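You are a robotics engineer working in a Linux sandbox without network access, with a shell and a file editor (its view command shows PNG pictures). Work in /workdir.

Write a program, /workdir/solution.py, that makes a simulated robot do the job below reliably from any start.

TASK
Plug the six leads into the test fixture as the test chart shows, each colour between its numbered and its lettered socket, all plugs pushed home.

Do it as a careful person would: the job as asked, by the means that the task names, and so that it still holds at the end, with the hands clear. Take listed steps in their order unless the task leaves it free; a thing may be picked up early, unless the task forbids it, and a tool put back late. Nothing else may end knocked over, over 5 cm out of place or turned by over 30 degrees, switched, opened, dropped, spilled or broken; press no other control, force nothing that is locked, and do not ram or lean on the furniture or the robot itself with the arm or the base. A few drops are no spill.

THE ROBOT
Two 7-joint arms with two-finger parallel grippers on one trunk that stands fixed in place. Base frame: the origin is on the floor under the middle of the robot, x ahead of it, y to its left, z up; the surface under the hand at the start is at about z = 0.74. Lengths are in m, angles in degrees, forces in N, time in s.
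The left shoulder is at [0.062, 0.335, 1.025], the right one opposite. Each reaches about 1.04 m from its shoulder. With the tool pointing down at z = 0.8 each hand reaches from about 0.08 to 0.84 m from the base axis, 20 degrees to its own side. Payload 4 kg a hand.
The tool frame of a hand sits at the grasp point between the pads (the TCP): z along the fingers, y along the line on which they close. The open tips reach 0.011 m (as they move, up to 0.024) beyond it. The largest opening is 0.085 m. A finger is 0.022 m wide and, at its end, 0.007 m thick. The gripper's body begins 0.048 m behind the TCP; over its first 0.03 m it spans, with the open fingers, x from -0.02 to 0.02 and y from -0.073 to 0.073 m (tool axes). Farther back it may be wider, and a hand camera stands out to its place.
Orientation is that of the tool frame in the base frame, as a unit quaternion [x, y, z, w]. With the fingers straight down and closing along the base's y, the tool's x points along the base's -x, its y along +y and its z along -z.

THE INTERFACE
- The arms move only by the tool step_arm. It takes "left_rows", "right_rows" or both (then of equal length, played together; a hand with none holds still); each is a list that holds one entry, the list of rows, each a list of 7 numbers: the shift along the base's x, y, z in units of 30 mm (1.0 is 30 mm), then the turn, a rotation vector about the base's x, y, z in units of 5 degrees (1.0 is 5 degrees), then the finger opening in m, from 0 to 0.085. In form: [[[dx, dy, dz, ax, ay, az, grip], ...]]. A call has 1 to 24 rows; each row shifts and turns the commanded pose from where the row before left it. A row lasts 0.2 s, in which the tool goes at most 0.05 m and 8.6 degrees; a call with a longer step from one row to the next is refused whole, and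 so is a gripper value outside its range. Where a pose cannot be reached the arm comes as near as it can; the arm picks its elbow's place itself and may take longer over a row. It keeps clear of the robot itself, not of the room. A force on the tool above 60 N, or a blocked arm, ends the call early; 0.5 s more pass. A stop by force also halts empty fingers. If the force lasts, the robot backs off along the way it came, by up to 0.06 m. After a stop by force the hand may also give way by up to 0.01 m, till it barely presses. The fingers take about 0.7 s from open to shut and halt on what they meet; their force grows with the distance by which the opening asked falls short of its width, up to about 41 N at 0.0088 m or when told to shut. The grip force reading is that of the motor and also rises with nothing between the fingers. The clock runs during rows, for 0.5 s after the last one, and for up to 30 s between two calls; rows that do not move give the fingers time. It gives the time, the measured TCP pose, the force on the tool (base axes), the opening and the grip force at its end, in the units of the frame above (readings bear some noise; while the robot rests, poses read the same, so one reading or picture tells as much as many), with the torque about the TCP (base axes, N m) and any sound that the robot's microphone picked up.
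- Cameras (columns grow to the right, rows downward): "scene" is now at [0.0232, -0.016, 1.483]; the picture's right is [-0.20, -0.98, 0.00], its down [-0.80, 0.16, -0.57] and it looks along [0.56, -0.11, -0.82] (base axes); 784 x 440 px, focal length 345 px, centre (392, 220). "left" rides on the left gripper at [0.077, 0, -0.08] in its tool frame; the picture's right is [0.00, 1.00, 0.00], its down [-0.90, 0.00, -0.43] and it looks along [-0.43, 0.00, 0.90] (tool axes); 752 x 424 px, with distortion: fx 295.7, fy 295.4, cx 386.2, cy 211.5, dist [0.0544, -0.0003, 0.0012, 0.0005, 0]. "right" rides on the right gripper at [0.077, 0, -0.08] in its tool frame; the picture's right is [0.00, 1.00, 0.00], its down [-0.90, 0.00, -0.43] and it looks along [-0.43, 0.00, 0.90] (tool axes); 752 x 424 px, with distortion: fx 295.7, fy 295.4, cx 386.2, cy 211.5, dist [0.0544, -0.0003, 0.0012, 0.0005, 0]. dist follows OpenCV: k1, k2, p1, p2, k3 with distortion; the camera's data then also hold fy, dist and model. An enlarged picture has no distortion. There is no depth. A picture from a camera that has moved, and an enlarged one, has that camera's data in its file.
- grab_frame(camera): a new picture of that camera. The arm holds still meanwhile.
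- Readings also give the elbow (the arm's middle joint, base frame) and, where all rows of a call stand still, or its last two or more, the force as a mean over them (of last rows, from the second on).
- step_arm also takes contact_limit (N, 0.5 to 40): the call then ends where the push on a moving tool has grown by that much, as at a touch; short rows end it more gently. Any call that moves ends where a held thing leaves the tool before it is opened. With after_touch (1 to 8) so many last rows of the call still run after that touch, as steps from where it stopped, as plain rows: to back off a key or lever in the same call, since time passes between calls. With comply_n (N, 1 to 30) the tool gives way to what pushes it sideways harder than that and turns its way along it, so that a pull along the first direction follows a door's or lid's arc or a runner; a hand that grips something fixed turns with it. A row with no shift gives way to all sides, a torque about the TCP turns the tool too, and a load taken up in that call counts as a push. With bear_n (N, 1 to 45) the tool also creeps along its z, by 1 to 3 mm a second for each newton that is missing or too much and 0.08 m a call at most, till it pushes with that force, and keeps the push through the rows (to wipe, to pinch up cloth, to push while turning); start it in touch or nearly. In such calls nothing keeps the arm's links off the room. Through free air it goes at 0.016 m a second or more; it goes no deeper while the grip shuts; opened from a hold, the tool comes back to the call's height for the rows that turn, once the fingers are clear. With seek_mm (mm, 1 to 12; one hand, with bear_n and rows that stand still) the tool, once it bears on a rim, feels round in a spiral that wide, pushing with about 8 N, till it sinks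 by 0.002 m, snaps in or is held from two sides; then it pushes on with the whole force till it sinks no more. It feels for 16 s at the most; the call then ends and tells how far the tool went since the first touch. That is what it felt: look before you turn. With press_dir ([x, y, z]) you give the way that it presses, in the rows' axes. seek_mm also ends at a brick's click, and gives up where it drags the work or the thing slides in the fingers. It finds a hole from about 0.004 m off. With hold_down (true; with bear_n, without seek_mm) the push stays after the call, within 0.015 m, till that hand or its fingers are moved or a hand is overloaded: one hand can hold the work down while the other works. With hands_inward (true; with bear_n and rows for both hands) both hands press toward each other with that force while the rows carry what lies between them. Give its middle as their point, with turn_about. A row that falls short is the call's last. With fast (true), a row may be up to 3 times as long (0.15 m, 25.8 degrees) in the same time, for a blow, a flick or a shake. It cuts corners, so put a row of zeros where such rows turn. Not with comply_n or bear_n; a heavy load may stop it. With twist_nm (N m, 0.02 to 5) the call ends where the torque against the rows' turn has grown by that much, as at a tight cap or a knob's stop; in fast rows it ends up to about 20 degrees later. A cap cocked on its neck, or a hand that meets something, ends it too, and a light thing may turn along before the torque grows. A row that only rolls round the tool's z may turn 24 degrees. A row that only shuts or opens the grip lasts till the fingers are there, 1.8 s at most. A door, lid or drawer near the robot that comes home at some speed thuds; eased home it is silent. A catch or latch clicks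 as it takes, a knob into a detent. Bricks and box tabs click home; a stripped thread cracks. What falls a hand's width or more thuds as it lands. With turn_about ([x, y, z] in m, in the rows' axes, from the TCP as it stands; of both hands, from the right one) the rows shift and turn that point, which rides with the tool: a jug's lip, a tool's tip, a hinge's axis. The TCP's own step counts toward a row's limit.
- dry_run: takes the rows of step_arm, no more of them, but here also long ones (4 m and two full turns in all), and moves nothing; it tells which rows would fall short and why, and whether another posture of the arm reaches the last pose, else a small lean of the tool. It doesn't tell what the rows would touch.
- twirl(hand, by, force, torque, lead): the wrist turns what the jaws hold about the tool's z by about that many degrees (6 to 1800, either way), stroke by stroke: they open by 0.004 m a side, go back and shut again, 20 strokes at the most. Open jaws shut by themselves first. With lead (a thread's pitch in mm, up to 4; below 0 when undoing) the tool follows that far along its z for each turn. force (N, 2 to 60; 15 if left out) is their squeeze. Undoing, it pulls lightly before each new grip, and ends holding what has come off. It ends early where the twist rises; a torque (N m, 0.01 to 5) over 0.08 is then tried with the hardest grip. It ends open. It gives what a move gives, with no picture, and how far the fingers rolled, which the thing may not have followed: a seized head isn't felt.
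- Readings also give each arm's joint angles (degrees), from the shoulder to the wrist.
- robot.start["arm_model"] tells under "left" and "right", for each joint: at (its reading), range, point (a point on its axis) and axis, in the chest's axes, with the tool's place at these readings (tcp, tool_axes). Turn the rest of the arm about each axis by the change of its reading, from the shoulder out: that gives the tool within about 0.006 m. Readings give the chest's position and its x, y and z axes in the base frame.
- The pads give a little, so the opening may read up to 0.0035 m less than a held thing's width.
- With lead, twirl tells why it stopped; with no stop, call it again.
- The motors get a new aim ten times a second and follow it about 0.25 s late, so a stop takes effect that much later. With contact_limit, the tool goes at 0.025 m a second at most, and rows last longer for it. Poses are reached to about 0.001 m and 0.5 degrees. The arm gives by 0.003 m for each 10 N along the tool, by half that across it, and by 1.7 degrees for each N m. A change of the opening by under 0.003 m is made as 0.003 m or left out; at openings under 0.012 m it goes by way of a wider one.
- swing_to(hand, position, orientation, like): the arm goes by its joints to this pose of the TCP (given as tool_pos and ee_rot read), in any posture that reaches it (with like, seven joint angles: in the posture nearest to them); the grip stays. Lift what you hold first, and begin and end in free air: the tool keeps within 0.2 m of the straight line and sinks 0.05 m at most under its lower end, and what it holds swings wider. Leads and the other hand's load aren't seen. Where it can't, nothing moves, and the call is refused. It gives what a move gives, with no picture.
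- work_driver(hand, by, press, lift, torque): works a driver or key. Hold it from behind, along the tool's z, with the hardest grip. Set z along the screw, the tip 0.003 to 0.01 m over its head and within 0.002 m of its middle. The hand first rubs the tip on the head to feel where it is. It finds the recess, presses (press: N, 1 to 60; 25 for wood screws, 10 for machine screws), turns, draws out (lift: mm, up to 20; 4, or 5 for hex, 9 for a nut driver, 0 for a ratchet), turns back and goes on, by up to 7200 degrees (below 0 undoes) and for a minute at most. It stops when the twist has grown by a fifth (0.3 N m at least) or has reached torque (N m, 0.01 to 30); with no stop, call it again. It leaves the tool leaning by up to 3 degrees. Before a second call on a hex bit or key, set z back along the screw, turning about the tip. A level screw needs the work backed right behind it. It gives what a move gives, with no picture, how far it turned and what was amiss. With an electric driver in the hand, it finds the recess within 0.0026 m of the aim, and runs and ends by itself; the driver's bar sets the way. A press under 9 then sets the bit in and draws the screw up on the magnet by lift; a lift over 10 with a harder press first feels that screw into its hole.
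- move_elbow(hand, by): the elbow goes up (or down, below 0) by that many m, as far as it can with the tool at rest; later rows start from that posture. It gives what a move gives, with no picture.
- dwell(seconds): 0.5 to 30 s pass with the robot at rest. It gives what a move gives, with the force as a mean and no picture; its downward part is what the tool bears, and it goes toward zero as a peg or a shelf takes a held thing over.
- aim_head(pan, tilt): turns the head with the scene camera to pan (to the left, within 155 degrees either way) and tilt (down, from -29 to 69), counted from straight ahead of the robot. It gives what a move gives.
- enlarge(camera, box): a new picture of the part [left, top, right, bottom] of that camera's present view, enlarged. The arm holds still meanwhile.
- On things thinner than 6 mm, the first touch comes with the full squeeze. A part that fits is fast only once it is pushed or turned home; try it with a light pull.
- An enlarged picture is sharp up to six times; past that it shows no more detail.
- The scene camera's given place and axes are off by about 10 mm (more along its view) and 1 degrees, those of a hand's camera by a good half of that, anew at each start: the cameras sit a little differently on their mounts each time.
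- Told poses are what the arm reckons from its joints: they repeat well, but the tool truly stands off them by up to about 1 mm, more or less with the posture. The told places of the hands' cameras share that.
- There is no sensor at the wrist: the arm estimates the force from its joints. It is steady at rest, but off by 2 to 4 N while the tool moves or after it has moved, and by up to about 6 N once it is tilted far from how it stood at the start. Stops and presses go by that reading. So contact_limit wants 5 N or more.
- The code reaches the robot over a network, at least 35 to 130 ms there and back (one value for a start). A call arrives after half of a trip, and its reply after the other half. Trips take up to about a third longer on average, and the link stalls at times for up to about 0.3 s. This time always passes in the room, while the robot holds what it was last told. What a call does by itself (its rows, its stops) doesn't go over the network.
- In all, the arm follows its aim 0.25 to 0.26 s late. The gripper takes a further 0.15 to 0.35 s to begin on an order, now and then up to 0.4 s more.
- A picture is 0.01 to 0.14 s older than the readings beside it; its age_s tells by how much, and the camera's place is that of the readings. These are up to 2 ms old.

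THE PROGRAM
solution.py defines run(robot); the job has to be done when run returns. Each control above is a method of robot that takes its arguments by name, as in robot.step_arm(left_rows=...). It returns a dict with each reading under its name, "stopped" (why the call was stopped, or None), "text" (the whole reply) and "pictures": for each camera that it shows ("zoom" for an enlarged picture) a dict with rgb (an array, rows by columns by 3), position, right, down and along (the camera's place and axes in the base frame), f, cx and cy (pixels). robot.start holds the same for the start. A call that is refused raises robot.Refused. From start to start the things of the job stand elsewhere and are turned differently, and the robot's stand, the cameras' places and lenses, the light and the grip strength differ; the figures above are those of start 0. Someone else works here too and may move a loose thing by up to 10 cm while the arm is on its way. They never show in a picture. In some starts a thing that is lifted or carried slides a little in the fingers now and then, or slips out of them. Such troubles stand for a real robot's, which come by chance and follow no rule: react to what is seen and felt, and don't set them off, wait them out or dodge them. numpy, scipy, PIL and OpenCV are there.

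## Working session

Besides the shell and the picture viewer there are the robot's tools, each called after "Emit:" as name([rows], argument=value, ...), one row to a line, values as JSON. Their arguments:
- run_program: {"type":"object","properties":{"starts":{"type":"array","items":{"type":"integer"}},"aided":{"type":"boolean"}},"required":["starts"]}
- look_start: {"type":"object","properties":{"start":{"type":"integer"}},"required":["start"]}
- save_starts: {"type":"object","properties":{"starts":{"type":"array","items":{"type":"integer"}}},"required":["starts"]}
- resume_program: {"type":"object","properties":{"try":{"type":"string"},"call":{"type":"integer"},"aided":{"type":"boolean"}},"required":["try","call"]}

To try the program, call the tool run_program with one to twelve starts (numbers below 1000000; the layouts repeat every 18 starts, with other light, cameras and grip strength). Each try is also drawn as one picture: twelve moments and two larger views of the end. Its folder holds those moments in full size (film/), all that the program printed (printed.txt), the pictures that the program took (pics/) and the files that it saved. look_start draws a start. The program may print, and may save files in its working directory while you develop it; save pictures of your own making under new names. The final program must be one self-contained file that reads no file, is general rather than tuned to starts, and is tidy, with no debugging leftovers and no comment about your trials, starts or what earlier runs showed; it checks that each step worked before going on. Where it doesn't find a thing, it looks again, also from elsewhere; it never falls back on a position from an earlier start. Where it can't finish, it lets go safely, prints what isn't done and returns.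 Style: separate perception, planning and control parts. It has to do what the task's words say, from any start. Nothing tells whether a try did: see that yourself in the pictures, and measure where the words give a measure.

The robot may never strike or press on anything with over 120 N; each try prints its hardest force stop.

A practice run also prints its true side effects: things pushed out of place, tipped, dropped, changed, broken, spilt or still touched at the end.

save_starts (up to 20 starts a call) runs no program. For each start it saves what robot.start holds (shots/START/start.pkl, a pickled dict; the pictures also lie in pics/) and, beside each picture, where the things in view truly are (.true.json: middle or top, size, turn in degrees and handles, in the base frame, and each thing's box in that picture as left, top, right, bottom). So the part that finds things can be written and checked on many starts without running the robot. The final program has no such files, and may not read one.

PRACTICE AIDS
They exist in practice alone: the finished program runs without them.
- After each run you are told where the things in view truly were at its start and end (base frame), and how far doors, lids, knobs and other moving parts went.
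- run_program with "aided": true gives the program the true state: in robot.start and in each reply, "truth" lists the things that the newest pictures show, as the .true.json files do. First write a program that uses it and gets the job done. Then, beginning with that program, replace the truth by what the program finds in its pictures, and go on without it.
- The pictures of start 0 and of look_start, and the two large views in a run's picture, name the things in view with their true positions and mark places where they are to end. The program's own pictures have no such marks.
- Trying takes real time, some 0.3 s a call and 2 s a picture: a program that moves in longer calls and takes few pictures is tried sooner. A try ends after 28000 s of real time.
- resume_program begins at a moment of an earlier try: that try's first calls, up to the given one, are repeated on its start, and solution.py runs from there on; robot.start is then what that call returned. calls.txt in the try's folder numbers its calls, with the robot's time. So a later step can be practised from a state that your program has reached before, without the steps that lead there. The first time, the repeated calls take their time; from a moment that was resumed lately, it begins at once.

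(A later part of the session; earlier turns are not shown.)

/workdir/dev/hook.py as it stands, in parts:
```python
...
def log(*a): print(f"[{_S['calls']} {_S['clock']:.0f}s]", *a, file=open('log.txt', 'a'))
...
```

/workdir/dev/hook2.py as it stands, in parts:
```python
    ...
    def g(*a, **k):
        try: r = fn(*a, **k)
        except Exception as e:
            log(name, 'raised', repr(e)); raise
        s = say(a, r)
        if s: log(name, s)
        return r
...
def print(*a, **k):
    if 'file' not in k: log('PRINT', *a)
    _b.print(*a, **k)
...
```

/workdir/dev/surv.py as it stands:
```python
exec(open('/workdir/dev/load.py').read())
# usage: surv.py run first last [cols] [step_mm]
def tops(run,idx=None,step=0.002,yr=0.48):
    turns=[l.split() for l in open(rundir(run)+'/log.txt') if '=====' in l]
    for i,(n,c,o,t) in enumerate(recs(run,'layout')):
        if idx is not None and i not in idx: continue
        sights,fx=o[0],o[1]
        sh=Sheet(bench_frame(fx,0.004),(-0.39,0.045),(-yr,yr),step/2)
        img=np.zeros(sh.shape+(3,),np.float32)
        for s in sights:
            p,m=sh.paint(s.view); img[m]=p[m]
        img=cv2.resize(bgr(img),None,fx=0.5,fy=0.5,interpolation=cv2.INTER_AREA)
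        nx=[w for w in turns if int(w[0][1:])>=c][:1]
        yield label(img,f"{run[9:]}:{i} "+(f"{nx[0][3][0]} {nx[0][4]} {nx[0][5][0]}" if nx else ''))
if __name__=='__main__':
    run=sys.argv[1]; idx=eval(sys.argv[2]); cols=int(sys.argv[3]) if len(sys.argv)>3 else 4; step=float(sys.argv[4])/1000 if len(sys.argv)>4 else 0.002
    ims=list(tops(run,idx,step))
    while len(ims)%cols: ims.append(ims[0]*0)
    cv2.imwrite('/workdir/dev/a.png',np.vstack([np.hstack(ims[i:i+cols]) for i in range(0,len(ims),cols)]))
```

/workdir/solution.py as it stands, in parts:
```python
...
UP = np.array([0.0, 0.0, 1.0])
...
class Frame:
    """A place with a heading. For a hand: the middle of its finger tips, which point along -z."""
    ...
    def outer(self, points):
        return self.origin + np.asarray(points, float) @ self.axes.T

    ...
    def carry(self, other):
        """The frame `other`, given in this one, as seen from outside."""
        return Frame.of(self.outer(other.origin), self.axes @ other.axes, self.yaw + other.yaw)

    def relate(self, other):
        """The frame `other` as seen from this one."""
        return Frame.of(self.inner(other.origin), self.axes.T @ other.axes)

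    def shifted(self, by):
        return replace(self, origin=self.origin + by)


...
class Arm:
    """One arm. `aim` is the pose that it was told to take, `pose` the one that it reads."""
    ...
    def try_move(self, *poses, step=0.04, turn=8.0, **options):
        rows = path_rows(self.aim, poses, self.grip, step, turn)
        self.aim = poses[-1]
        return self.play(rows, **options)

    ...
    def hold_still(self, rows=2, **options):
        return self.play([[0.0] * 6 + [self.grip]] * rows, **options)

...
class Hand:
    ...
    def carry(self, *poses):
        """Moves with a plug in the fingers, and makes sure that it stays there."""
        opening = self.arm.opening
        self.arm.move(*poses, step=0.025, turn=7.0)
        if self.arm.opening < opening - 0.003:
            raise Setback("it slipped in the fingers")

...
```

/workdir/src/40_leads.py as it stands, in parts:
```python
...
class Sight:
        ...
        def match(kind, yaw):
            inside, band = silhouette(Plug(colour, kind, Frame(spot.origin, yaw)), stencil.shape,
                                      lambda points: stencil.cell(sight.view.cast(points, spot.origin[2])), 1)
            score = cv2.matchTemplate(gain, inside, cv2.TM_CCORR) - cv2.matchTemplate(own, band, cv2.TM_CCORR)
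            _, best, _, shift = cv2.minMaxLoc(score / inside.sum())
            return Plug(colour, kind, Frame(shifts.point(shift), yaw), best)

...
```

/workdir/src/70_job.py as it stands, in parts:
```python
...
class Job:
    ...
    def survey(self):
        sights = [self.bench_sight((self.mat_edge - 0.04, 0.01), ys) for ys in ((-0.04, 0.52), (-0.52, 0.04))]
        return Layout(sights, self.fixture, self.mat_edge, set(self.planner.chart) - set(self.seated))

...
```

View /workdir/dev/s5.png

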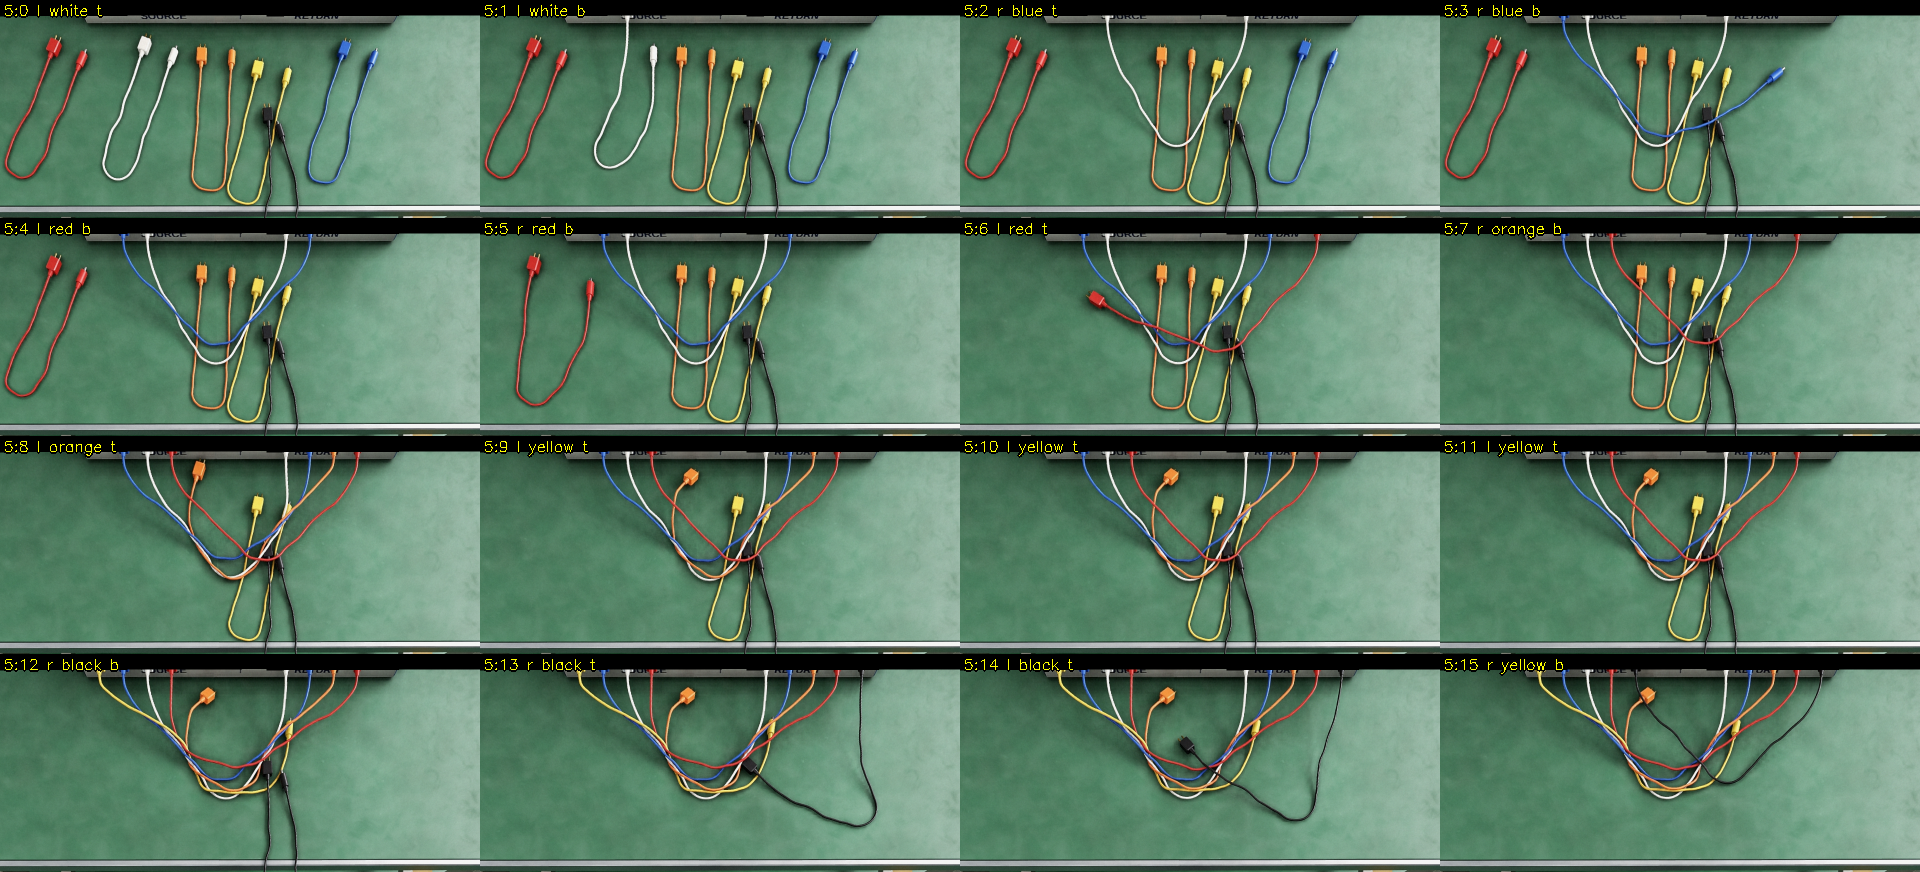

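View /workdir/dev/s7.png

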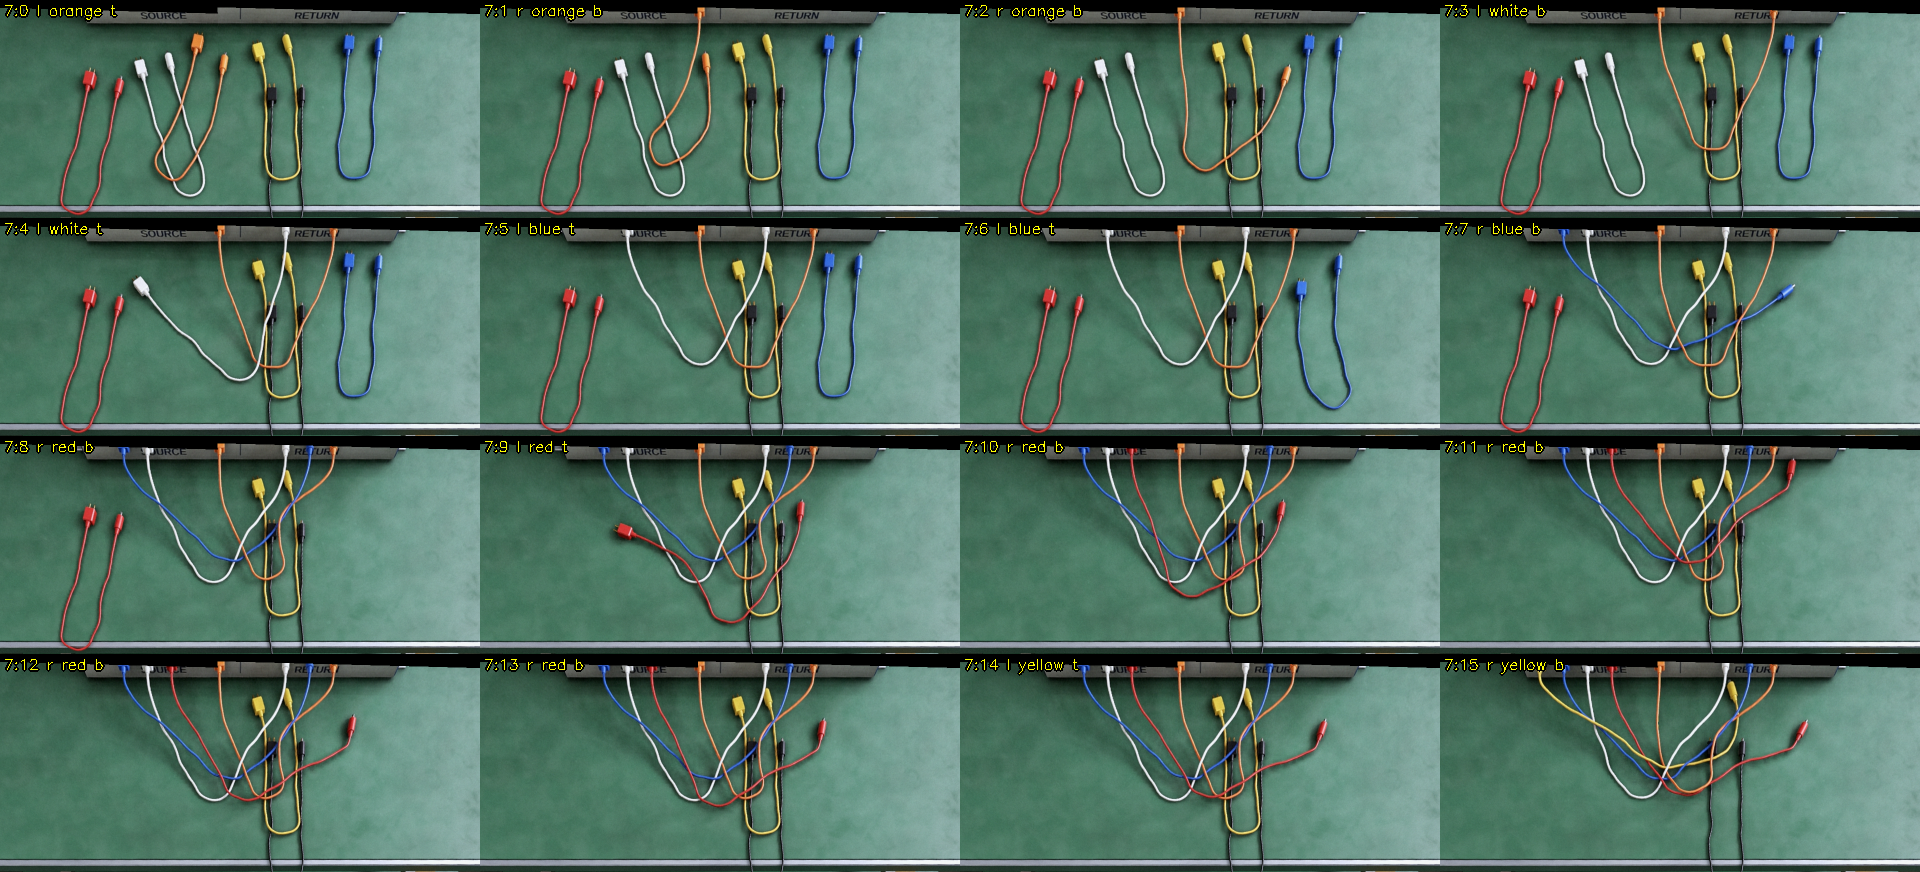

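View /workdir/dev/s10.png

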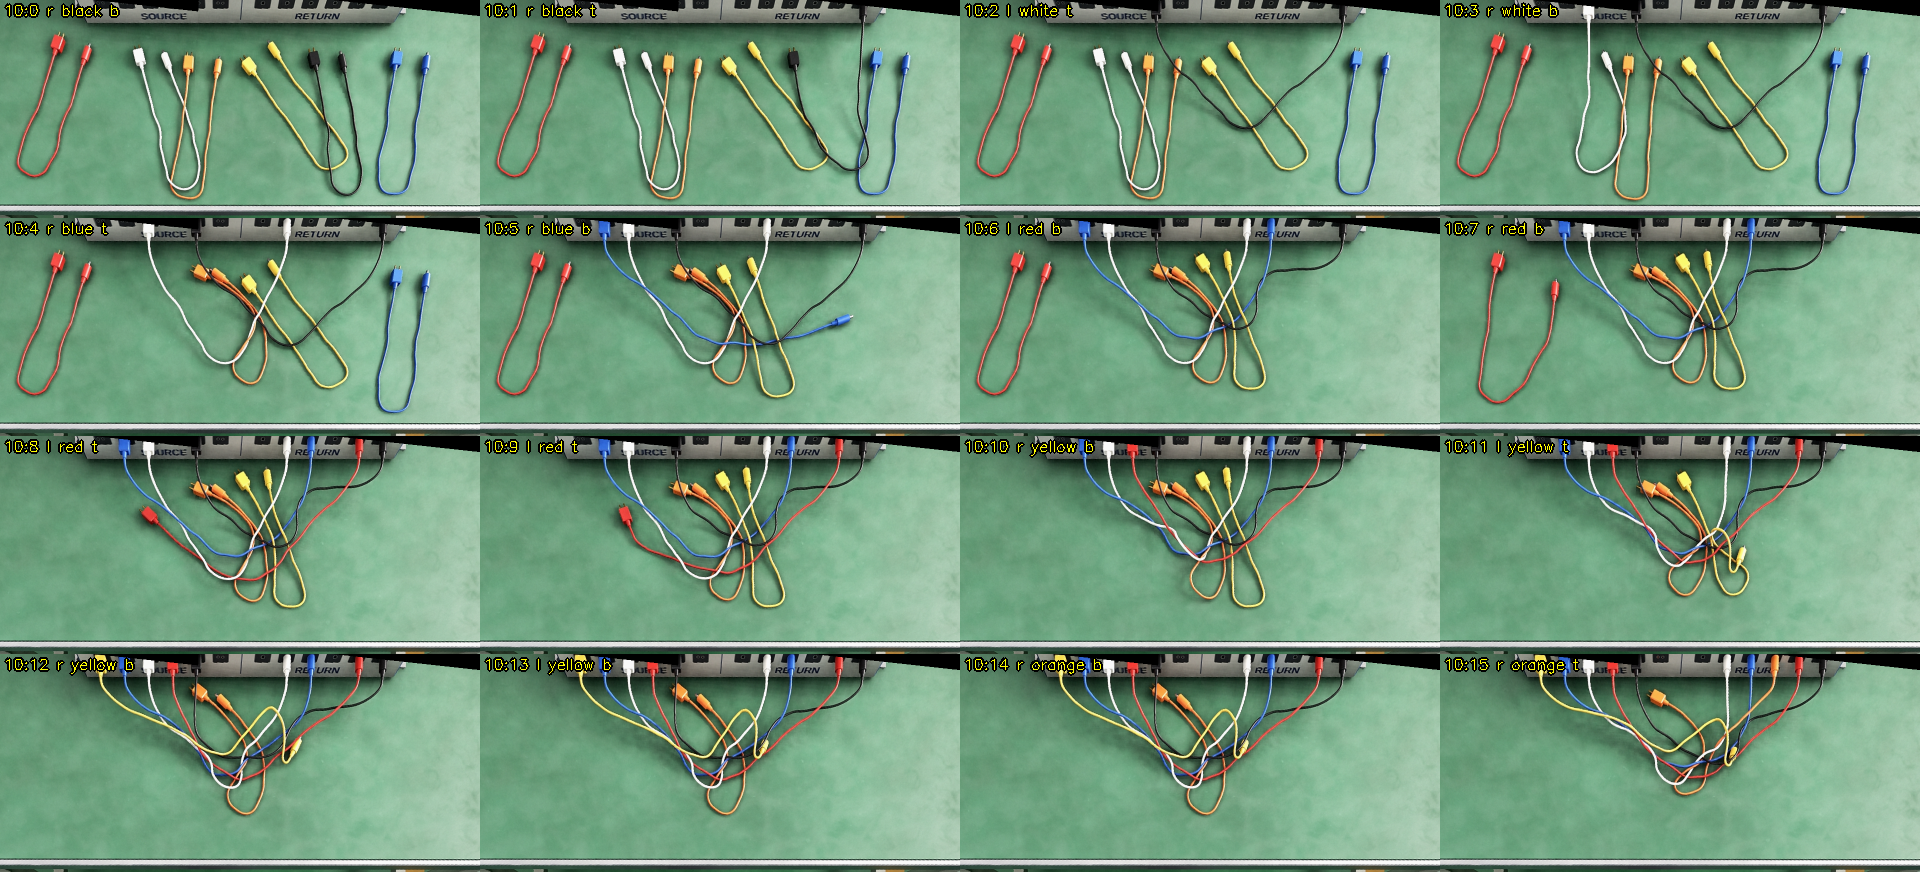

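View /workdir/dev/s11.png

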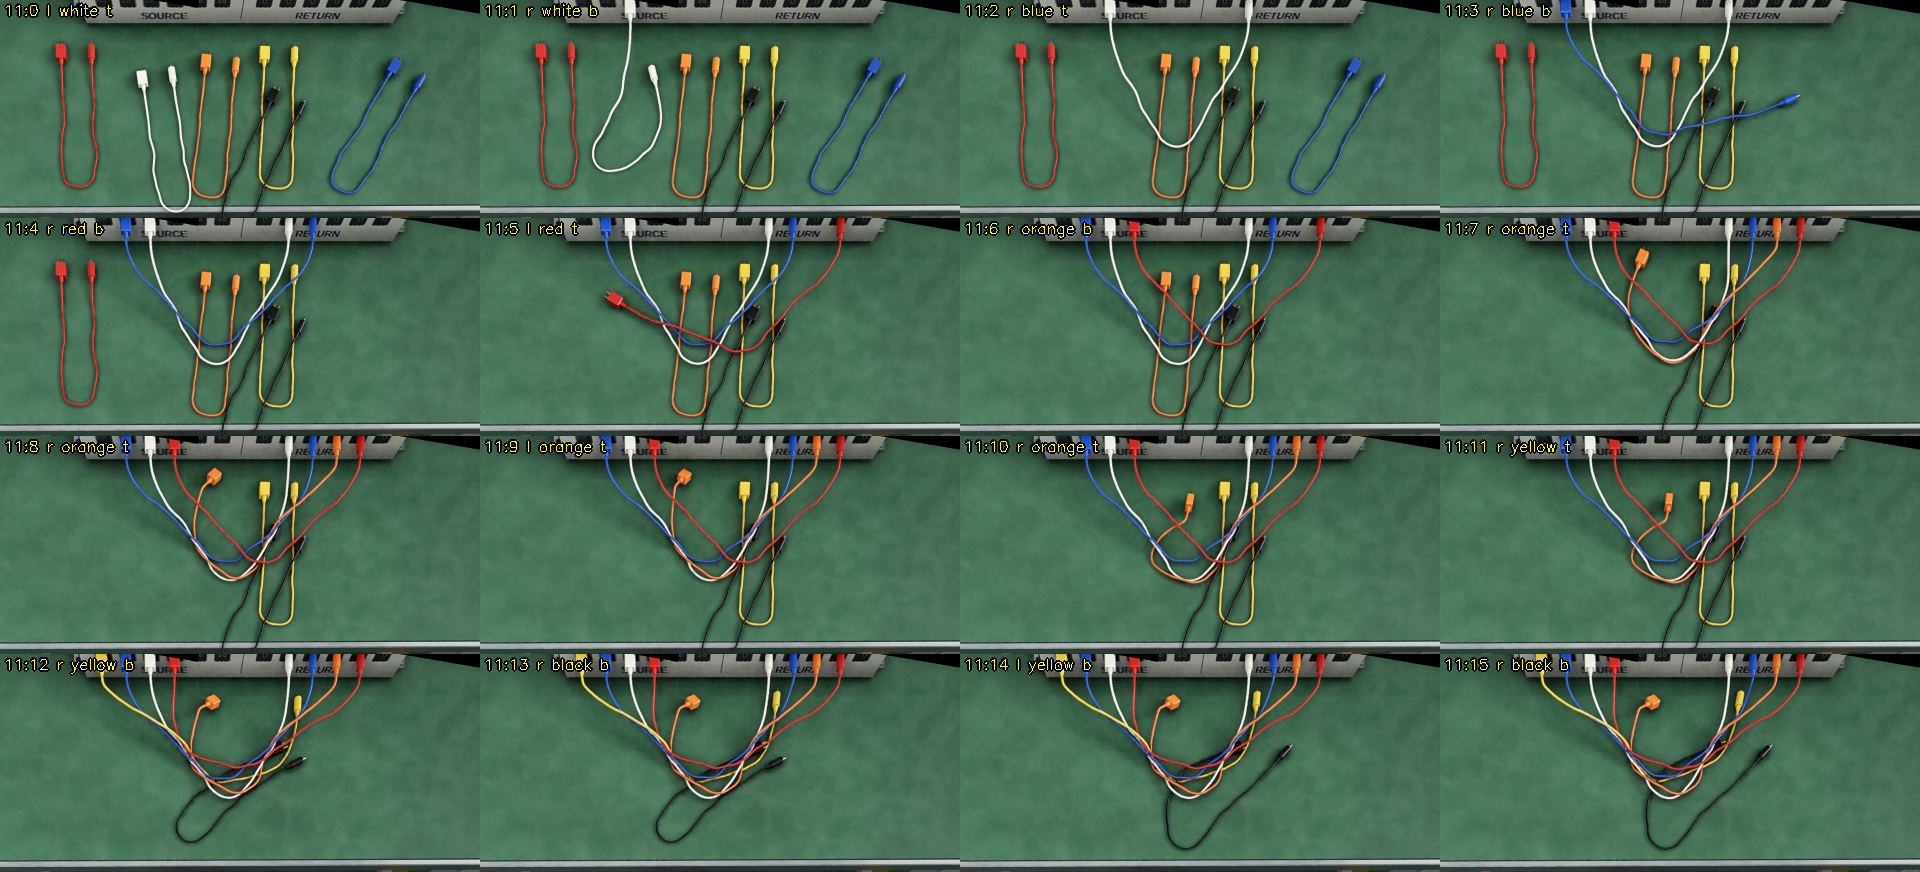

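```bash
cd /workdir
ls runs/009_start7/pics | sed -n '60,70p'; cat runs/009_start7/pics/$(ls runs/009_start7/pics | grep -v true | grep json | sed -n 30p) | tr -d ' \n'; echo; sed -n 60,63p runs/009_start7/calls.txt | cut -c1-150; grep -n -E "=====|plug_in|press_home|calibrate" runs/009_start7/log.txt | sed -n '1,13p;26,30p' | cut -c1-420
```

```text
077_zoom.png
080_zoom.json
080_zoom.png
084_zoom.json
084_zoom.png
090_zoom.json
090_zoom.png
096_zoom.json
096_zoom.png
1000_zoom.json
1000_zoom.png
{"position":[0.6162,0.0791,0.9859],"right":[-0.1718,0.9851,-0.0064],"down":[0.8665,0.1542,0.4746],"along":[0.4686,0.0761,-0.8802],"f":646.8,"cx":352.7,"cy":452.1,"age_s":0.041}
60 66.1 s enlarge
61 66.3 s enlarge
62 66.3 s enlarge
63 66.4 s enlarge
1:[7 8s] calibrate mount [-0.1 -0.6 -1.9  2.  -3.6  3. ] (720.8 -11.9 789.7 | 0.2 0.0 0.0) err 0.22 n 1 (0.5s)
2:[28 29s] calibrate mount [ -5.2   8.1   1.5  -1.6 -13.7   6.1] (725.6 -10.6 790.1 | 0.1 0.0 0.0) err 0.28 n 7 (1.5s)
3:[51 55s] calibrate mount [  0.9  -4.8 -19.2   0.2   0.    2.7] (724.2 -10.3 789.9 | -0.0 0.0 0.0) err 0.25 n 7 (4.4s)
5:[59 65s] calibrate mount [-0.8 -1.6  0.7  4.4 -4.5  5.1] (724.9 -10.5 790.0 | 0.0 0.0 0.0) err 0.16 n 1 (0.7s)
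7:[64 65s] ===== left orange two-pin (680.8 74.5 746.5 | -15.0 0.0 0.0) q0.93
14:[93 110s] plug_in -17.3,0.2,-0.5/-1N -7.3,-0.1,0.6/9N -5.7,-0.0,0.6/12N -5.2,0.0,0.7/16N -4.7,0.0,0.8/21N -4.1,-0.1,1.0/25N 0.2,-0.0,0.6/25N*snap 0.3,-0.1,0.1/0N 0.3,-0.1,0.1/-0N 0.3,-0.1,0.2/-0N
16:[99 117s] ===== right orange barrel (643.9 18.5 746.5 | 7.5 0.0 0.0) q0.93
22:[131 166s] plug_in -14.9,0.5,-0.3/-0N -5.3,0.5,-1.1/10N -4.7,0.6,-2.0/14N -4.5,0.7,-2.5/18N -4.3,0.7,-2.8/21N -1.8,0.9,-4.2/24N 0.1,0.8,-4.6/26N 2.1,0.5,-4.9/27N 4.3,0.7,-5.2/29N 4.5,0.7,-5.2/29N 4.7,0.6,-5.1/-3N 4.3,0.5,-4.0/-1N 4.4,0.5,-3.7/-1N
23:[147 182s] press_home -5.8,-0.3,0.2/-0N -6.0,-0.0,0.3/0N -6.0,0.1,0.5/6N -6.0,0.1,0.7/12N -5.8,0.5,0.5/18N -5.6,0.6,0.2/22N -5.0,0.2,-0.4/26N -3.3,0.3,-1.5/28N -1.0,0.2,-2.2/29N 0.4,0.3,-2.7/31N 0.5,0.5,-3.1/-1N 0.4,0.5,-3.1/-1N
27:[167 202s] press_home -5.8,0.8,0.5/-0N -5.8,1.0,0.4/-0N -5.8,1.0,0.6/6N -5.7,0.8,0.4/11N -5.5,1.0,-0.4/16N -5.4,0.9,-0.6/21N -4.7,0.7,-2.0/24N -2.7,0.8,-2.7/26N -1.1,0.6,-3.0/28N -0.1,0.4,-3.3/32N 0.9,0.6,-3.7/37N 1.6,0.5,-4.2/40N 4.0,0.4,-4.6/41N 9.3,0.2,-3.5/3N 9.2,0.2,-3.5/4N 9.2,0.2,-3.5/4N
40:[179 218s] ===== right orange barrel (616.9 -180.5 746.5 | -15.0 0.0 0.0) q0.82
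67:[206 256s] plug_in -14.8,-0.6,0.7/-1N -5.3,0.0,0.3/10N -4.2,-0.2,-0.1/14N -1.6,-0.1,-0.1/15N 0.2,0.0,0.2/17N*snap 0.2,0.0,-0.1/1N 0.2,0.0,-0.1/1N 0.2,0.0,-0.0/1N
72:[212 262s] ===== left white barrel (644.8 129.5 746.5 | 15.0 0.0 0.0) q0.94
319:[464 608s] press_home -5.7,-0.4,0.1/0N -5.8,0.0,0.4/1N -5.7,0.1,0.6/6N -5.6,0.2,0.8/12N -5.0,0.1,1.0/16N -4.6,0.0,0.9/20N -4.3,0.0,0.2/25N -3.4,0.1,-0.5/28N -1.5,0.3,-1.6/30N -0.0,0.2,-2.1/31N 0.2,0.2,-3.0/-2N 0.3,0.2,-2.9/-1N
338:[483 629s] press_home -6.4,0.6,-0.2/0N -6.1,0.5,1.1/1N -6.2,0.5,1.0/7N -6.1,0.5,0.8/12N -5.6,0.4,-0.5/17N -5.6,0.4,-1.5/20N -5.0,0.4,-3.2/24N -3.5,0.4,-4.8/26N -1.7,0.5,-5.2/28N -0.5,0.4,-5.9/32N 0.1,0.5,-6.0/35N 1.5,0.4,-6.1/39N 2.7,0.5,-6.4/42N 3.1,0.2,-6.8/-6N 3.1,0.2,-6.8/-4N
352:[496 644s] ===== left red two-pin (577.8 178.5 746.5 | 67.5 0.0 0.0) q0.92
379:[523 680s] plug_in -17.0,0.4,0.3/0N -6.9,-0.3,0.3/10N -6.2,-0.2,0.2/15N -5.3,-0.3,0.2/19N -1.2,-0.2,0.2/17N*snap -1.2,-0.3,-0.1/2N -1.2,-0.2,-0.1/1N -1.2,-0.3,-0.1/1N
384:[529 687s] ===== right red barrel (619.9 -171.5 746.5 | -7.5 0.0 0.0) q0.88
```

```bash
cd /workdir; cat > dev/ins.py <<'E'
import sys,re,glob
for f in sorted(glob.glob(f'/workdir/runs/{sys.argv[1]}*/log.txt'),key=lambda f:int(re.search(r'start(\d+)',f).group(1))):
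    out=[]
    for l in open(f):
        l=l.split('] ',1)[-1].strip()
        if l.startswith('====='):w=l.split();who=w[1][0].upper()+w[2][:3]+w[3][0]
        if l.startswith('grasp'):g=re.search(r'\((.*?)\)',l).group(1).split();pit='' if g[5]=='12.0' else 'p'+g[5][:-2]
        if l.startswith(('plug_in','press_home')) and 'raised' not in l:
            t=[re.match(r'(.*),(.*),(.*)/(-?\d+)N(.*)',x) for x in l.split()[1:]];t=[m.groups() for m in t if m]
            if not t: continue
            k=[i for i,x in enumerate(t) if 'snap' in x[4]]
            e=k[0] if k else max(range(len(t)),key=lambda i:int(t[i][3]))
            F=max(int(x[3]) for x in t[:e+1])
            out.append((f"{who}{pit}" if l[1]=='l' else '+')+f":{F}N z{float(t[e][2]):+.0f}"+('' if k else ' FAIL'))
    print(f.split('/')[-2][4:],' | '.join(out))
E
python3 dev/ins.py 009; sed -n '17,21p;63,66p' runs/009_start7/log.txt | cut -c1-220
```

```text
start1 Lorat:17N z-1 | Rorab:9N z-0 | Lwhit:14N z+0 | Lwhib:13N z+0 | Rblutp26:30N z+0 | Rblubp3:12N z-1 | Rblab:19N z-0 | Rredb:20N z+0 | Lredt:20N z+0 | Lyelb:12N z+0
start2 Lwhit:15N z-0 | Lwhib:20N z-0 | Rblat:26N z+0 | Rblab:11N z-0 | Lblut:20N z-0 | Rblub:19N z-2 | Lredb:17N z-1 | Lredt:24N z+0 | Rorab:18N z+0 | Lorat:28N z+1 FAIL | +:26N z+0 | Lyelt:30N z-1 FAIL | +:20N z+1
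start5 Lwhit:24N z+0 | Lwhib:13N z+0 | Rblutp26:22N z-0 | Rblub:14N z-0 | Rredbp26:37N z-6 FAIL | +:30N z-2 FAIL | +:38N z-6 | Lredt:24N z-0 | Rorab:12N z+0 | Lyelt:15N z+0 | Rblab:19N z-1 | Lblat:23N z+1 | Ryelb:19N z+0
start6 Ryelb:14N z-0 | Lyelt:22N z-0 | Rblab:16N z-0 | Rblat:20N z-0 | Rblut:29N z+3 FAIL | +:21N z+0 | Rblub:16N z-0 | Rredb:11N z-0 | Lredt:22N z+0 | Loratp3:21N z-1 | Rwhib:9N z+0 | Lwhit:13N z+0 | Rorab:13N z+0
start7 Lorat:25N z+1 | Rorabp3:29N z-5 FAIL | +:31N z-3 FAIL | +:41N z-5 FAIL | Rorab:17N z+0 | Lwhibp19:29N z-3 FAIL | +:30N z-1 FAIL | +:41N z-4 | Lwhit:18N z+0 | Lblutp19:22N z+2 | Rblub:9N z-0 | Rredbp26:38N z-8 FAIL | +:31N z-2 FAIL | +:42N z-6 FAIL | Lredt:19N z+0 | Rredb:23N z-8 FAIL | +:0N z-1 FAIL | Rredb:30N z-4 FAIL | +:30N z-2 FAIL | +:42N z-5 FAIL | Rredb:30N z-3 FAIL | +:28N z-2 FAIL | +:42N z-5 FAIL | Lyelt:19N z+0 | Rblatp19:26N z-0 | Rblab:14N z+0 | Rredb:30N z-3 FAIL | +:29N z-4 FAIL | +:42N z-6 FAIL | Rredb:30N z-4 FAIL | +:31N z-4 FAIL | +:40N z-5 FAIL | Rredb:29N z-4 FAIL | +:30N z-3 FAIL | +:42N z-8 FAIL | Rredb:20N z-1
start8 Rblab:21N z+2 | Rblat:14N z-0 | Rwhib:21N z-1 | Lwhit:23N z+0 | Rblut:24N z+2 | Rblub:11N z+1 | Rredb:14N z-0 | Lredt:24N z+0 | Ryelbp3:27N z-0 FAIL | Ryelt:11N z-0
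start9 Lwhit:27N z+0 | Lwhib:9N z-0 | Lblut:22N z+0 | Rblub:16N z+0 | Lorat:20N z+1 | Lredbp3:18N z-2 | Lorab:12N z+0 | Lredt:27N z-1 | Ryelb:12N z-0 | +:33N z+0 FAIL | +:40N z-2 FAIL | Lblutp26:22N z-2 | Lyelt:25N z-0
start10 Rblab:14N z-0 | Rblat:15N z+0 | Lwhit:25N z+0 | Rwhib:17N z+0 | Rblut:27N z+0 | Rblub:11N z+0 | Rredb:11N z-0 | Lredtp3:24N z-0 | Lyeltp19:11N z+0 | Rorabp19:27N z-4 FAIL | +:19N z+0
start11 Lwhit:15N z+0 | Rwhib:17N z-0 | Rblut:22N z+2 | Rblub:10N z+0 | Rredb:17N z-0 | Lredt:25N z-0 | Rorab:20N z+0 | Ryeltp19:14N z+1 | Rblab:15N z+0 | Rblat:24N z-0
start12 Lorat:25N z+0 | Rorab:33N z-5 FAIL | +:30N z-1 FAIL | +:38N z-4 | Rblutp26:22N z-0 | Rblub:19N z-0 | Rredbp26:28N z-5 FAIL | +:30N z-3 FAIL | +:37N z-8 FAIL | Lredt:13N z+0 | Rredb:31N z-4 FAIL | +:28N z-4 FAIL | +:31N z-6 FAIL | Rredb:16N z-2 | Lyeltp19:13N z-1 | Rblab:10N z-0 | Ryelb:18N z+1 | Rwhibp3:12N z+0 | Lwhit:15N z+0
start14 Lyelt:22N z+0 | Ryelb:17N z+0 | Rblab:13N z+0 | Rblat:29N z-0 | Rredb:11N z-0 | Lredt:27N z-0 | Lwhit:28N z+2 FAIL | +:22N z+1 | Lwhib:19N z+0 | Lblutp26:23N z-0 | Rblub:16N z-0
start15 Lwhit:19N z+1 | Rwhib:13N z+0 | Rblut:14N z-0 | Rredb:31N z-3 FAIL | +:28N z-2 FAIL | +:40N z-5 FAIL | Lredt:15N z-0 | Rredb:17N z-1 | Rorab:12N z-0 | Rorat:21N z+0 | Lyelt:21N z+1 | Rblub:15N z-0 | Rblab:16N z-2 FAIL | Rblab:12N z+0
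[108 136s] fit_plug 3 orange barrel (643.1 18.0 746.0 | 7.1 -0.4 -0.2) q0.87 moved (0.2 -0.6 -0.4 | -0.4 -0.4 -0.2) TRUE d[-1.9 -0.  -1. ] yaw 7 tilt 90 (0.2s)
[112 142s] grasp (-13.5 -0.0 -4.9 | 0.0 3.0 0.0) open 18 yaw 7 snag 0
[113 142s] fit_plug 1 orange barrel (643.2 17.9 746.4 | 7.1 -0.0 0.0) q0.90 moved (0.1 -0.1 0.0 | -0.0 -0.0 0.0) TRUE d[-1.8 -0.1 -0.6] yaw 7 tilt 90 (0.2s)
[115 145s] took (14.2 -0.0 4.3 | 0.0 -3.0 0.0) 12.9
[118 150s] fit_plug 1 orange barrel (593.3 -185.2 829.6 | 0.3 -1.9 0.1) q0.66 moved (-0.5 0.2 0.7 | 0.4 1.1 -0.0) TRUE d[-2.7 -0.2  0.6] yaw 1 tilt 87 (0.4s)
[203 253s]    step_arm heard: snap | stops so far: 1, the hardest at 60 N
[204 254s]    step_arm stops so far: 1, the hardest at 60 N
[205 255s]    step_arm stops so far: 1, the hardest at 60 N
[206 256s]    step_arm stops so far: 1, the hardest at 60 N
```

```bash
cd /workdir; for s in 7 12 15; do awk '/=====/{w=$5" "$6} w=="red barrel" && /grasp|took|plug_in |fit_plug 1/' runs/009_start$s/log.txt | grep -v raised | awk '/fit_plug/{n++; if(n%2)next} {print}' | sed -E 's/^\[[0-9]+ [0-9]+s\] //; s/fit_plug 1 red barrel \([^)]*\)//; s/\([0-9.]+s\)//' | grep -v "^grasp" | cut -c1-190 | head -$((s==7?15:6)); echo; done
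```

```text
took (4.1 -0.0 -0.8 | 0.0 -26.0 0.0) 12.9
 q0.85 moved (-0.8 -0.2 0.3 | -0.1 0.9 0.0) TRUE d[-3.4  0.1  1.7] yaw -1 tilt 64 
plug_in -16.2,0.2,-1.2/0N -6.2,0.2,-0.6/12N -6.2,0.3,-1.1/-0N -6.2,0.3,-1.1/-0N -3.5,0.0,-4.0/8N -3.5,0.1,-4.0/15N -3.3,0.2,-4.2/21N -3.2,0.5,-4.7/25N -2.1,0.5,-5.7/29N -1.4,0.5,-6.3/32N -0.
took (5.3 0.0 1.9 | 0.0 -11.9 0.0) 13.3
 q0.85 moved (-3.8 -0.5 1.9 | 0.3 13.1 -0.1) TRUE d[-4.6 -0.   2.7] yaw 5 tilt 101 
plug_in -14.5,-0.5,0.4/-0N -6.8,-0.6,-2.2/11N -6.7,-0.6,-1.3/3N -6.7,-0.6,-1.2/4N 3.4,-0.1,-6.7/8N 4.3,-0.1,-7.5/16N 4.4,-0.1,-7.5/22N 5.4,-0.0,-7.9/23N 5.7,0.0,-8.2/11N 5.7,0.0,-8.2/11N 5.7
took (27.8 0.0 -4.4 | 0.0 -15.0 0.0) 3.1
 q0.89 moved (-0.1 -0.0 0.0 | -0.1 -0.0 0.0) TRUE d[-2.7 -0.4 -0.6] yaw -9 tilt 90 
took (5.6 0.0 2.4 | 0.0 -12.1 0.0) 13.3
plug_in -15.3,-0.0,-0.3/-0N -5.9,0.2,-0.3/11N -5.4,0.2,-0.5/15N -4.5,0.1,-0.6/19N -3.4,0.2,-1.5/23N -2.9,0.3,-2.1/27N -1.8,0.3,-3.0/28N 0.9,0.2,-4.1/29N 1.4,0.1,-4.1/30N 1.8,0.2,-4.8/-5N 1.8
 q0.92 moved (-0.4 0.0 0.0 | 0.1 -0.0 0.0) TRUE d[-2.   0.3 -0.6] yaw -9 tilt 90 
took (5.1 0.0 2.5 | 0.0 -12.2 0.0) 13.3
plug_in -14.8,0.6,0.0/0N -5.4,0.2,-0.5/11N -4.9,0.2,-0.2/14N -4.0,0.2,-0.4/18N -3.2,0.2,-1.5/22N -2.8,0.3,-1.9/26N -1.7,0.3,-2.6/30N 1.0,0.2,-3.6/29N 2.8,0.1,-4.5/30N 3.2,0.3,-4.9/-2N 3.2,0.
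 q0.76 moved (-0.4 -0.3 0.0 | -0.1 0.0 0.0) TRUE d[-2.2  0.7 -0.6] yaw -45 tilt 90 
took (5.2 0.0 2.8 | 0.0 -11.7 0.0) 13.3

took (4.0 -0.0 -0.4 | 0.0 -25.9 0.0) 12.8
 q0.76 moved (-1.5 -0.6 -0.4 | 0.3 0.5 -0.2) TRUE d[-3.2 -1.6  2.7] yaw 0 tilt 64 
plug_in -15.7,0.6,-0.7/1N -5.4,0.9,-1.1/9N -5.2,1.0,-2.2/14N -5.0,1.1,-2.5/17N -4.5,1.2,-3.5/21N -4.1,1.0,-4.5/25N -3.0,1.0,-5.3/28N -3.7,1.0,-2.8/0N -3.8,0.9,-2.3/-0N -3.9,0.9,-2.0/-0N
took (38.1 0.0 4.0 | 0.0 0.2 0.0) 2.9
 q0.75 moved (-0.2 0.5 0.0 | 0.3 -0.0 0.0) TRUE d[-2.4 -0.9 -0.2] yaw -18 tilt 90 
took (4.7 -0.0 1.8 | 0.0 -11.9 0.0) 13.1

took (6.1 0.0 2.7 | 0.0 -12.0 0.0) 13.0
 q0.84 moved (-1.6 -0.3 0.3 | -0.1 0.3 0.0) TRUE d[-2.5 -0.6  1.3] yaw 0 tilt 78 
plug_in -15.7,0.7,-0.8/-1N -5.0,0.2,0.2/11N -4.6,0.2,0.2/14N -3.8,0.4,-0.3/18N -3.5,0.4,-1.2/22N -2.8,0.2,-1.9/24N -2.2,0.2,-2.5/28N -0.2,0.1,-3.0/31N 0.0,0.2,-3.5/-0N 0.0,0.2,-3.6/0N 0.0,0.
took (5.9 -0.0 1.8 | 0.0 -12.1 0.0) 13.0
 q0.82 moved (-0.9 -0.3 0.6 | -0.0 -0.9 0.0) TRUE d[-1.9 -0.6  0.2] yaw 0 tilt 76 
plug_in -15.2,-0.1,-0.3/-0N -5.9,0.1,0.4/10N -4.4,0.2,0.4/13N -3.7,0.0,0.4/17N 0.7,0.3,-1.0/14N*snap 1.0,0.3,-1.3/1N 0.9,0.3,-1.3/1N 1.2,0.1,-0.1/0N
```

```bash
cd /workdir; for s in 15 7; do awk '/=====/{w=$5" "$6} w=="red barrel" && /plug_in /{print $1,$2,NF-3}' runs/009_start$s/log.txt | head -4 | tr '\n' ';'; echo; done; cat > dev/x_push.py <<'E'
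import json
VAR=@VAR@
def run(robot):
    np.set_printoptions(precision=1,suppress=True,linewidth=200)
    arm=Arm(robot,'right'); arm.grip=0.0
    p0=arm.pose; ahead=np.array([1.0,0,0]); last={}
    rd=arm.read
    def read(r): last.update(r); rd(r)
    arm.read=read
    def say(t,truth=False):
        s=''
        if truth:
            T=[x for x in robot.grab_frame(camera='right')['truth'] if x['name']=='red barrel plug']
            s=f"{T[0]['centre']} {T[0]['yaw']} {T[0].get('tilt')}" if T else ''
        print(t,(arm.pose.origin-p0.origin)*1000,arm.pose.angles,'F',arm.force,'T',np.round(last['right_ft_torque'],2).tolist(),f'{arm.opening*1000:.1f}',int(arm.snapped),s)
    arm.hold_still(1); say('0',True)
    arm.try_move(arm.aim.shifted(0.015*ahead),step=0.003); say('in',True)
    if VAR=='plain':
        for i in range(6):
            arm.try_move(arm.aim.shifted(0.003*ahead),step=0.002); say(i,i%2)
            if arm.snapped: break
    if VAR=='wiggle':
        for i in range(4):
            base=arm.aim.shifted(0.003*ahead)
            pin=Frame(base.outer([0.022,0,-0.002]))
            hold=pin.relate(base)
            arm.try_move(base,*[Frame(pin.origin,2.5*np.cos(a),2.5*np.sin(a)).carry(hold) for a in np.arange(9)*np.pi/4],base,step=0.002,turn=1.5); say(i,True)
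            if arm.snapped: break
E
mk(){ cat src/10* src/20* src/60* > solution.py; sed "s/@VAR@/'$1'/" dev/x_push.py >> solution.py; }; mk plain
```

```text
[235 328s] 11;[342 475s] 8;
[447 591s] 16;[559 741s] 11;[632 831s] 12;[712 926s] 12;
```

Emit:
resume_program(try="009_start15", call=225, aided=true)

```text
start 15: the program ran to its end; ended at 325 s after 13 calls; force stops 0; side effects: wj lead red b is still touched; picture: runs/010_start15/film.png
truly, at the start (base frame, m): red test lead middle [0.395, 0.33, 0.743]; red two-pin plug middle [0.54, 0.273, 0.746], turned -122.0 degrees; red barrel plug middle [0.507, 0.223, 0.746], turned -122.0 degrees; white test lead middle [0.424, 0.153, 0.743]; white two-pin plug middle [0.58, 0.157, 0.746], turned -100.0 degrees; white barrel plug middle [0.569, 0.098, 0.746], turned -100.0 degrees; orange test lead middle [0.419, 0.028, 0.743]; orange two-pin plug middle [0.571, 0.056, 0.746], turned -91.0 degrees; orange barrel plug middle [0.57, -0.004, 0.746], turned -91.0 degrees; yellow test lead middle [0.424, -0.156, 0.744]; yellow two-pin plug middle [0.566, -0.092, 0.746], turned -75.0 degrees; yellow barrel plug middle [0.578, -0.149, 0.746], turned -76.0 degrees; black test lead middle [0.386, -0.181, 0.744]; black two-pin plug middle [0.545, -0.209, 0.747], turned -107.0 degrees; black barrel plug middle [0.512, -0.26, 0.746], turned -106.0 degrees; blue test lead middle [0.427, -0.304, 0.743]
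truly, at the end (base frame, m): red test lead middle [0.457, -0.104, 0.755]; red two-pin plug middle [0.493, 0.142, 0.746], turned -31.0 degrees; red barrel plug middle [0.609, -0.28, 0.788], turned -90.0 degrees; white test lead middle [0.479, -0.012, 0.759]; white two-pin plug middle [0.614, 0.115, 0.79], turned -90.0 degrees; white barrel plug middle [0.613, -0.145, 0.79], turned -90.0 degrees; orange test lead middle [0.419, 0.027, 0.743]; orange two-pin plug middle [0.571, 0.056, 0.746], turned -91.0 degrees; orange barrel plug middle [0.57, -0.004, 0.746], turned -91.0 degrees; yellow test lead middle [0.424, -0.156, 0.744]; yellow two-pin plug middle [0.566, -0.092, 0.746], turned -75.0 degrees; yellow barrel plug middle [0.578, -0.15, 0.747], turned -76.0 degrees; black test lead middle [0.386, -0.181, 0.744]; black two-pin plug middle [0.545, -0.209, 0.747], turned -107.0 degrees; black barrel plug middle [0.512, -0.259, 0.747], turned -108.0 degrees; blue test lead middle [0.467, -0.019, 0.755]
0 [-0.1 -0.1 -0.1] [-0.2 12.2  0.1] F [ 0.6  1.2 -1. ] T [-0.29, 0.04, -0.21] 13.0 0 [0.597, -0.28, 0.789] -90.0 90
in [10.6 -0.5  0.3] [-0.3 11.6  0. ] F [-9.7  0.6  3.7] T [-0.43, 0.15, -0.33] 13.0 0 [0.607, -0.28, 0.789] -90.0 91
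0 [11.4 -0.4  0.4] [-0.3 11.6  0. ] F [-13.4   0.7   5.8] T [-0.4, 0.1, -0.34] 13.0 0 
1 [11.7 -0.5  0.2] [-0.2 11.3  0. ] F [-16.7   1.3   6.5] T [-0.48, 0.15, -0.28] 13.0 0 [0.609, -0.28, 0.789] -90.0 92
2 [12.3 -0.4 -0.3] [-0.2 10.8 -0.1] F [-20.7   1.3   7.6] T [-0.46, 0.31, -0.32] 13.0 0 
3 [12.9 -0.4 -1. ] [-0.2 10.6 -0.2] F [-23.1   0.9   8.3] T [-0.5, 0.64, -0.36] 13.0 0 [0.609, -0.28, 0.789] -90.0 94
4 [13.9 -0.5 -1.6] [-0.1 10.1 -0.2] F [-26.4   0.3   7.9] T [-0.49, 0.68, -0.22] 13.0 0 
5 [15.3 -0.4 -2.2] [-0.1  9.8 -0.2] F [-28.    0.2   7.2] T [-0.31, 0.63, -0.29] 13.0 0 [0.609, -0.28, 0.788] -90.0 96
```

```bash
cd /workdir; python3 - <<'E'
s=open('dev/x_push.py').read()
s=s.replace("    arm.try_move(arm.aim.shifted(0.015*ahead),step=0.003); say('in',True)\n","""    if VAR=='scan':
        a0=arm.aim
        for dz in (1.0,1.8,0.4):
            arm.try_move(a0.shifted(dz/1000*UP),step=0.003); arm.snapped=False
            arm.try_move(arm.aim.shifted(0.015*ahead),step=0.003); say(f'dz{dz}',True)
            for i in range(4):
                arm.try_move(arm.aim.shifted(0.003*ahead),step=0.002); say(i)
                if arm.snapped: break
            arm.try_move(a0.shifted(dz/1000*UP-0.01*ahead),step=0.003)
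        return
    arm.try_move(arm.aim.shifted(0.015*ahead),step=0.003); say('in',True)
""")
open('dev/x_push.py','w').write(s)
E
mk(){ cat src/10* src/20* src/60* > solution.py; sed "s/@VAR@/'$1'/" dev/x_push.py >> solution.py; }; mk scan
```

```text
(no output)
```

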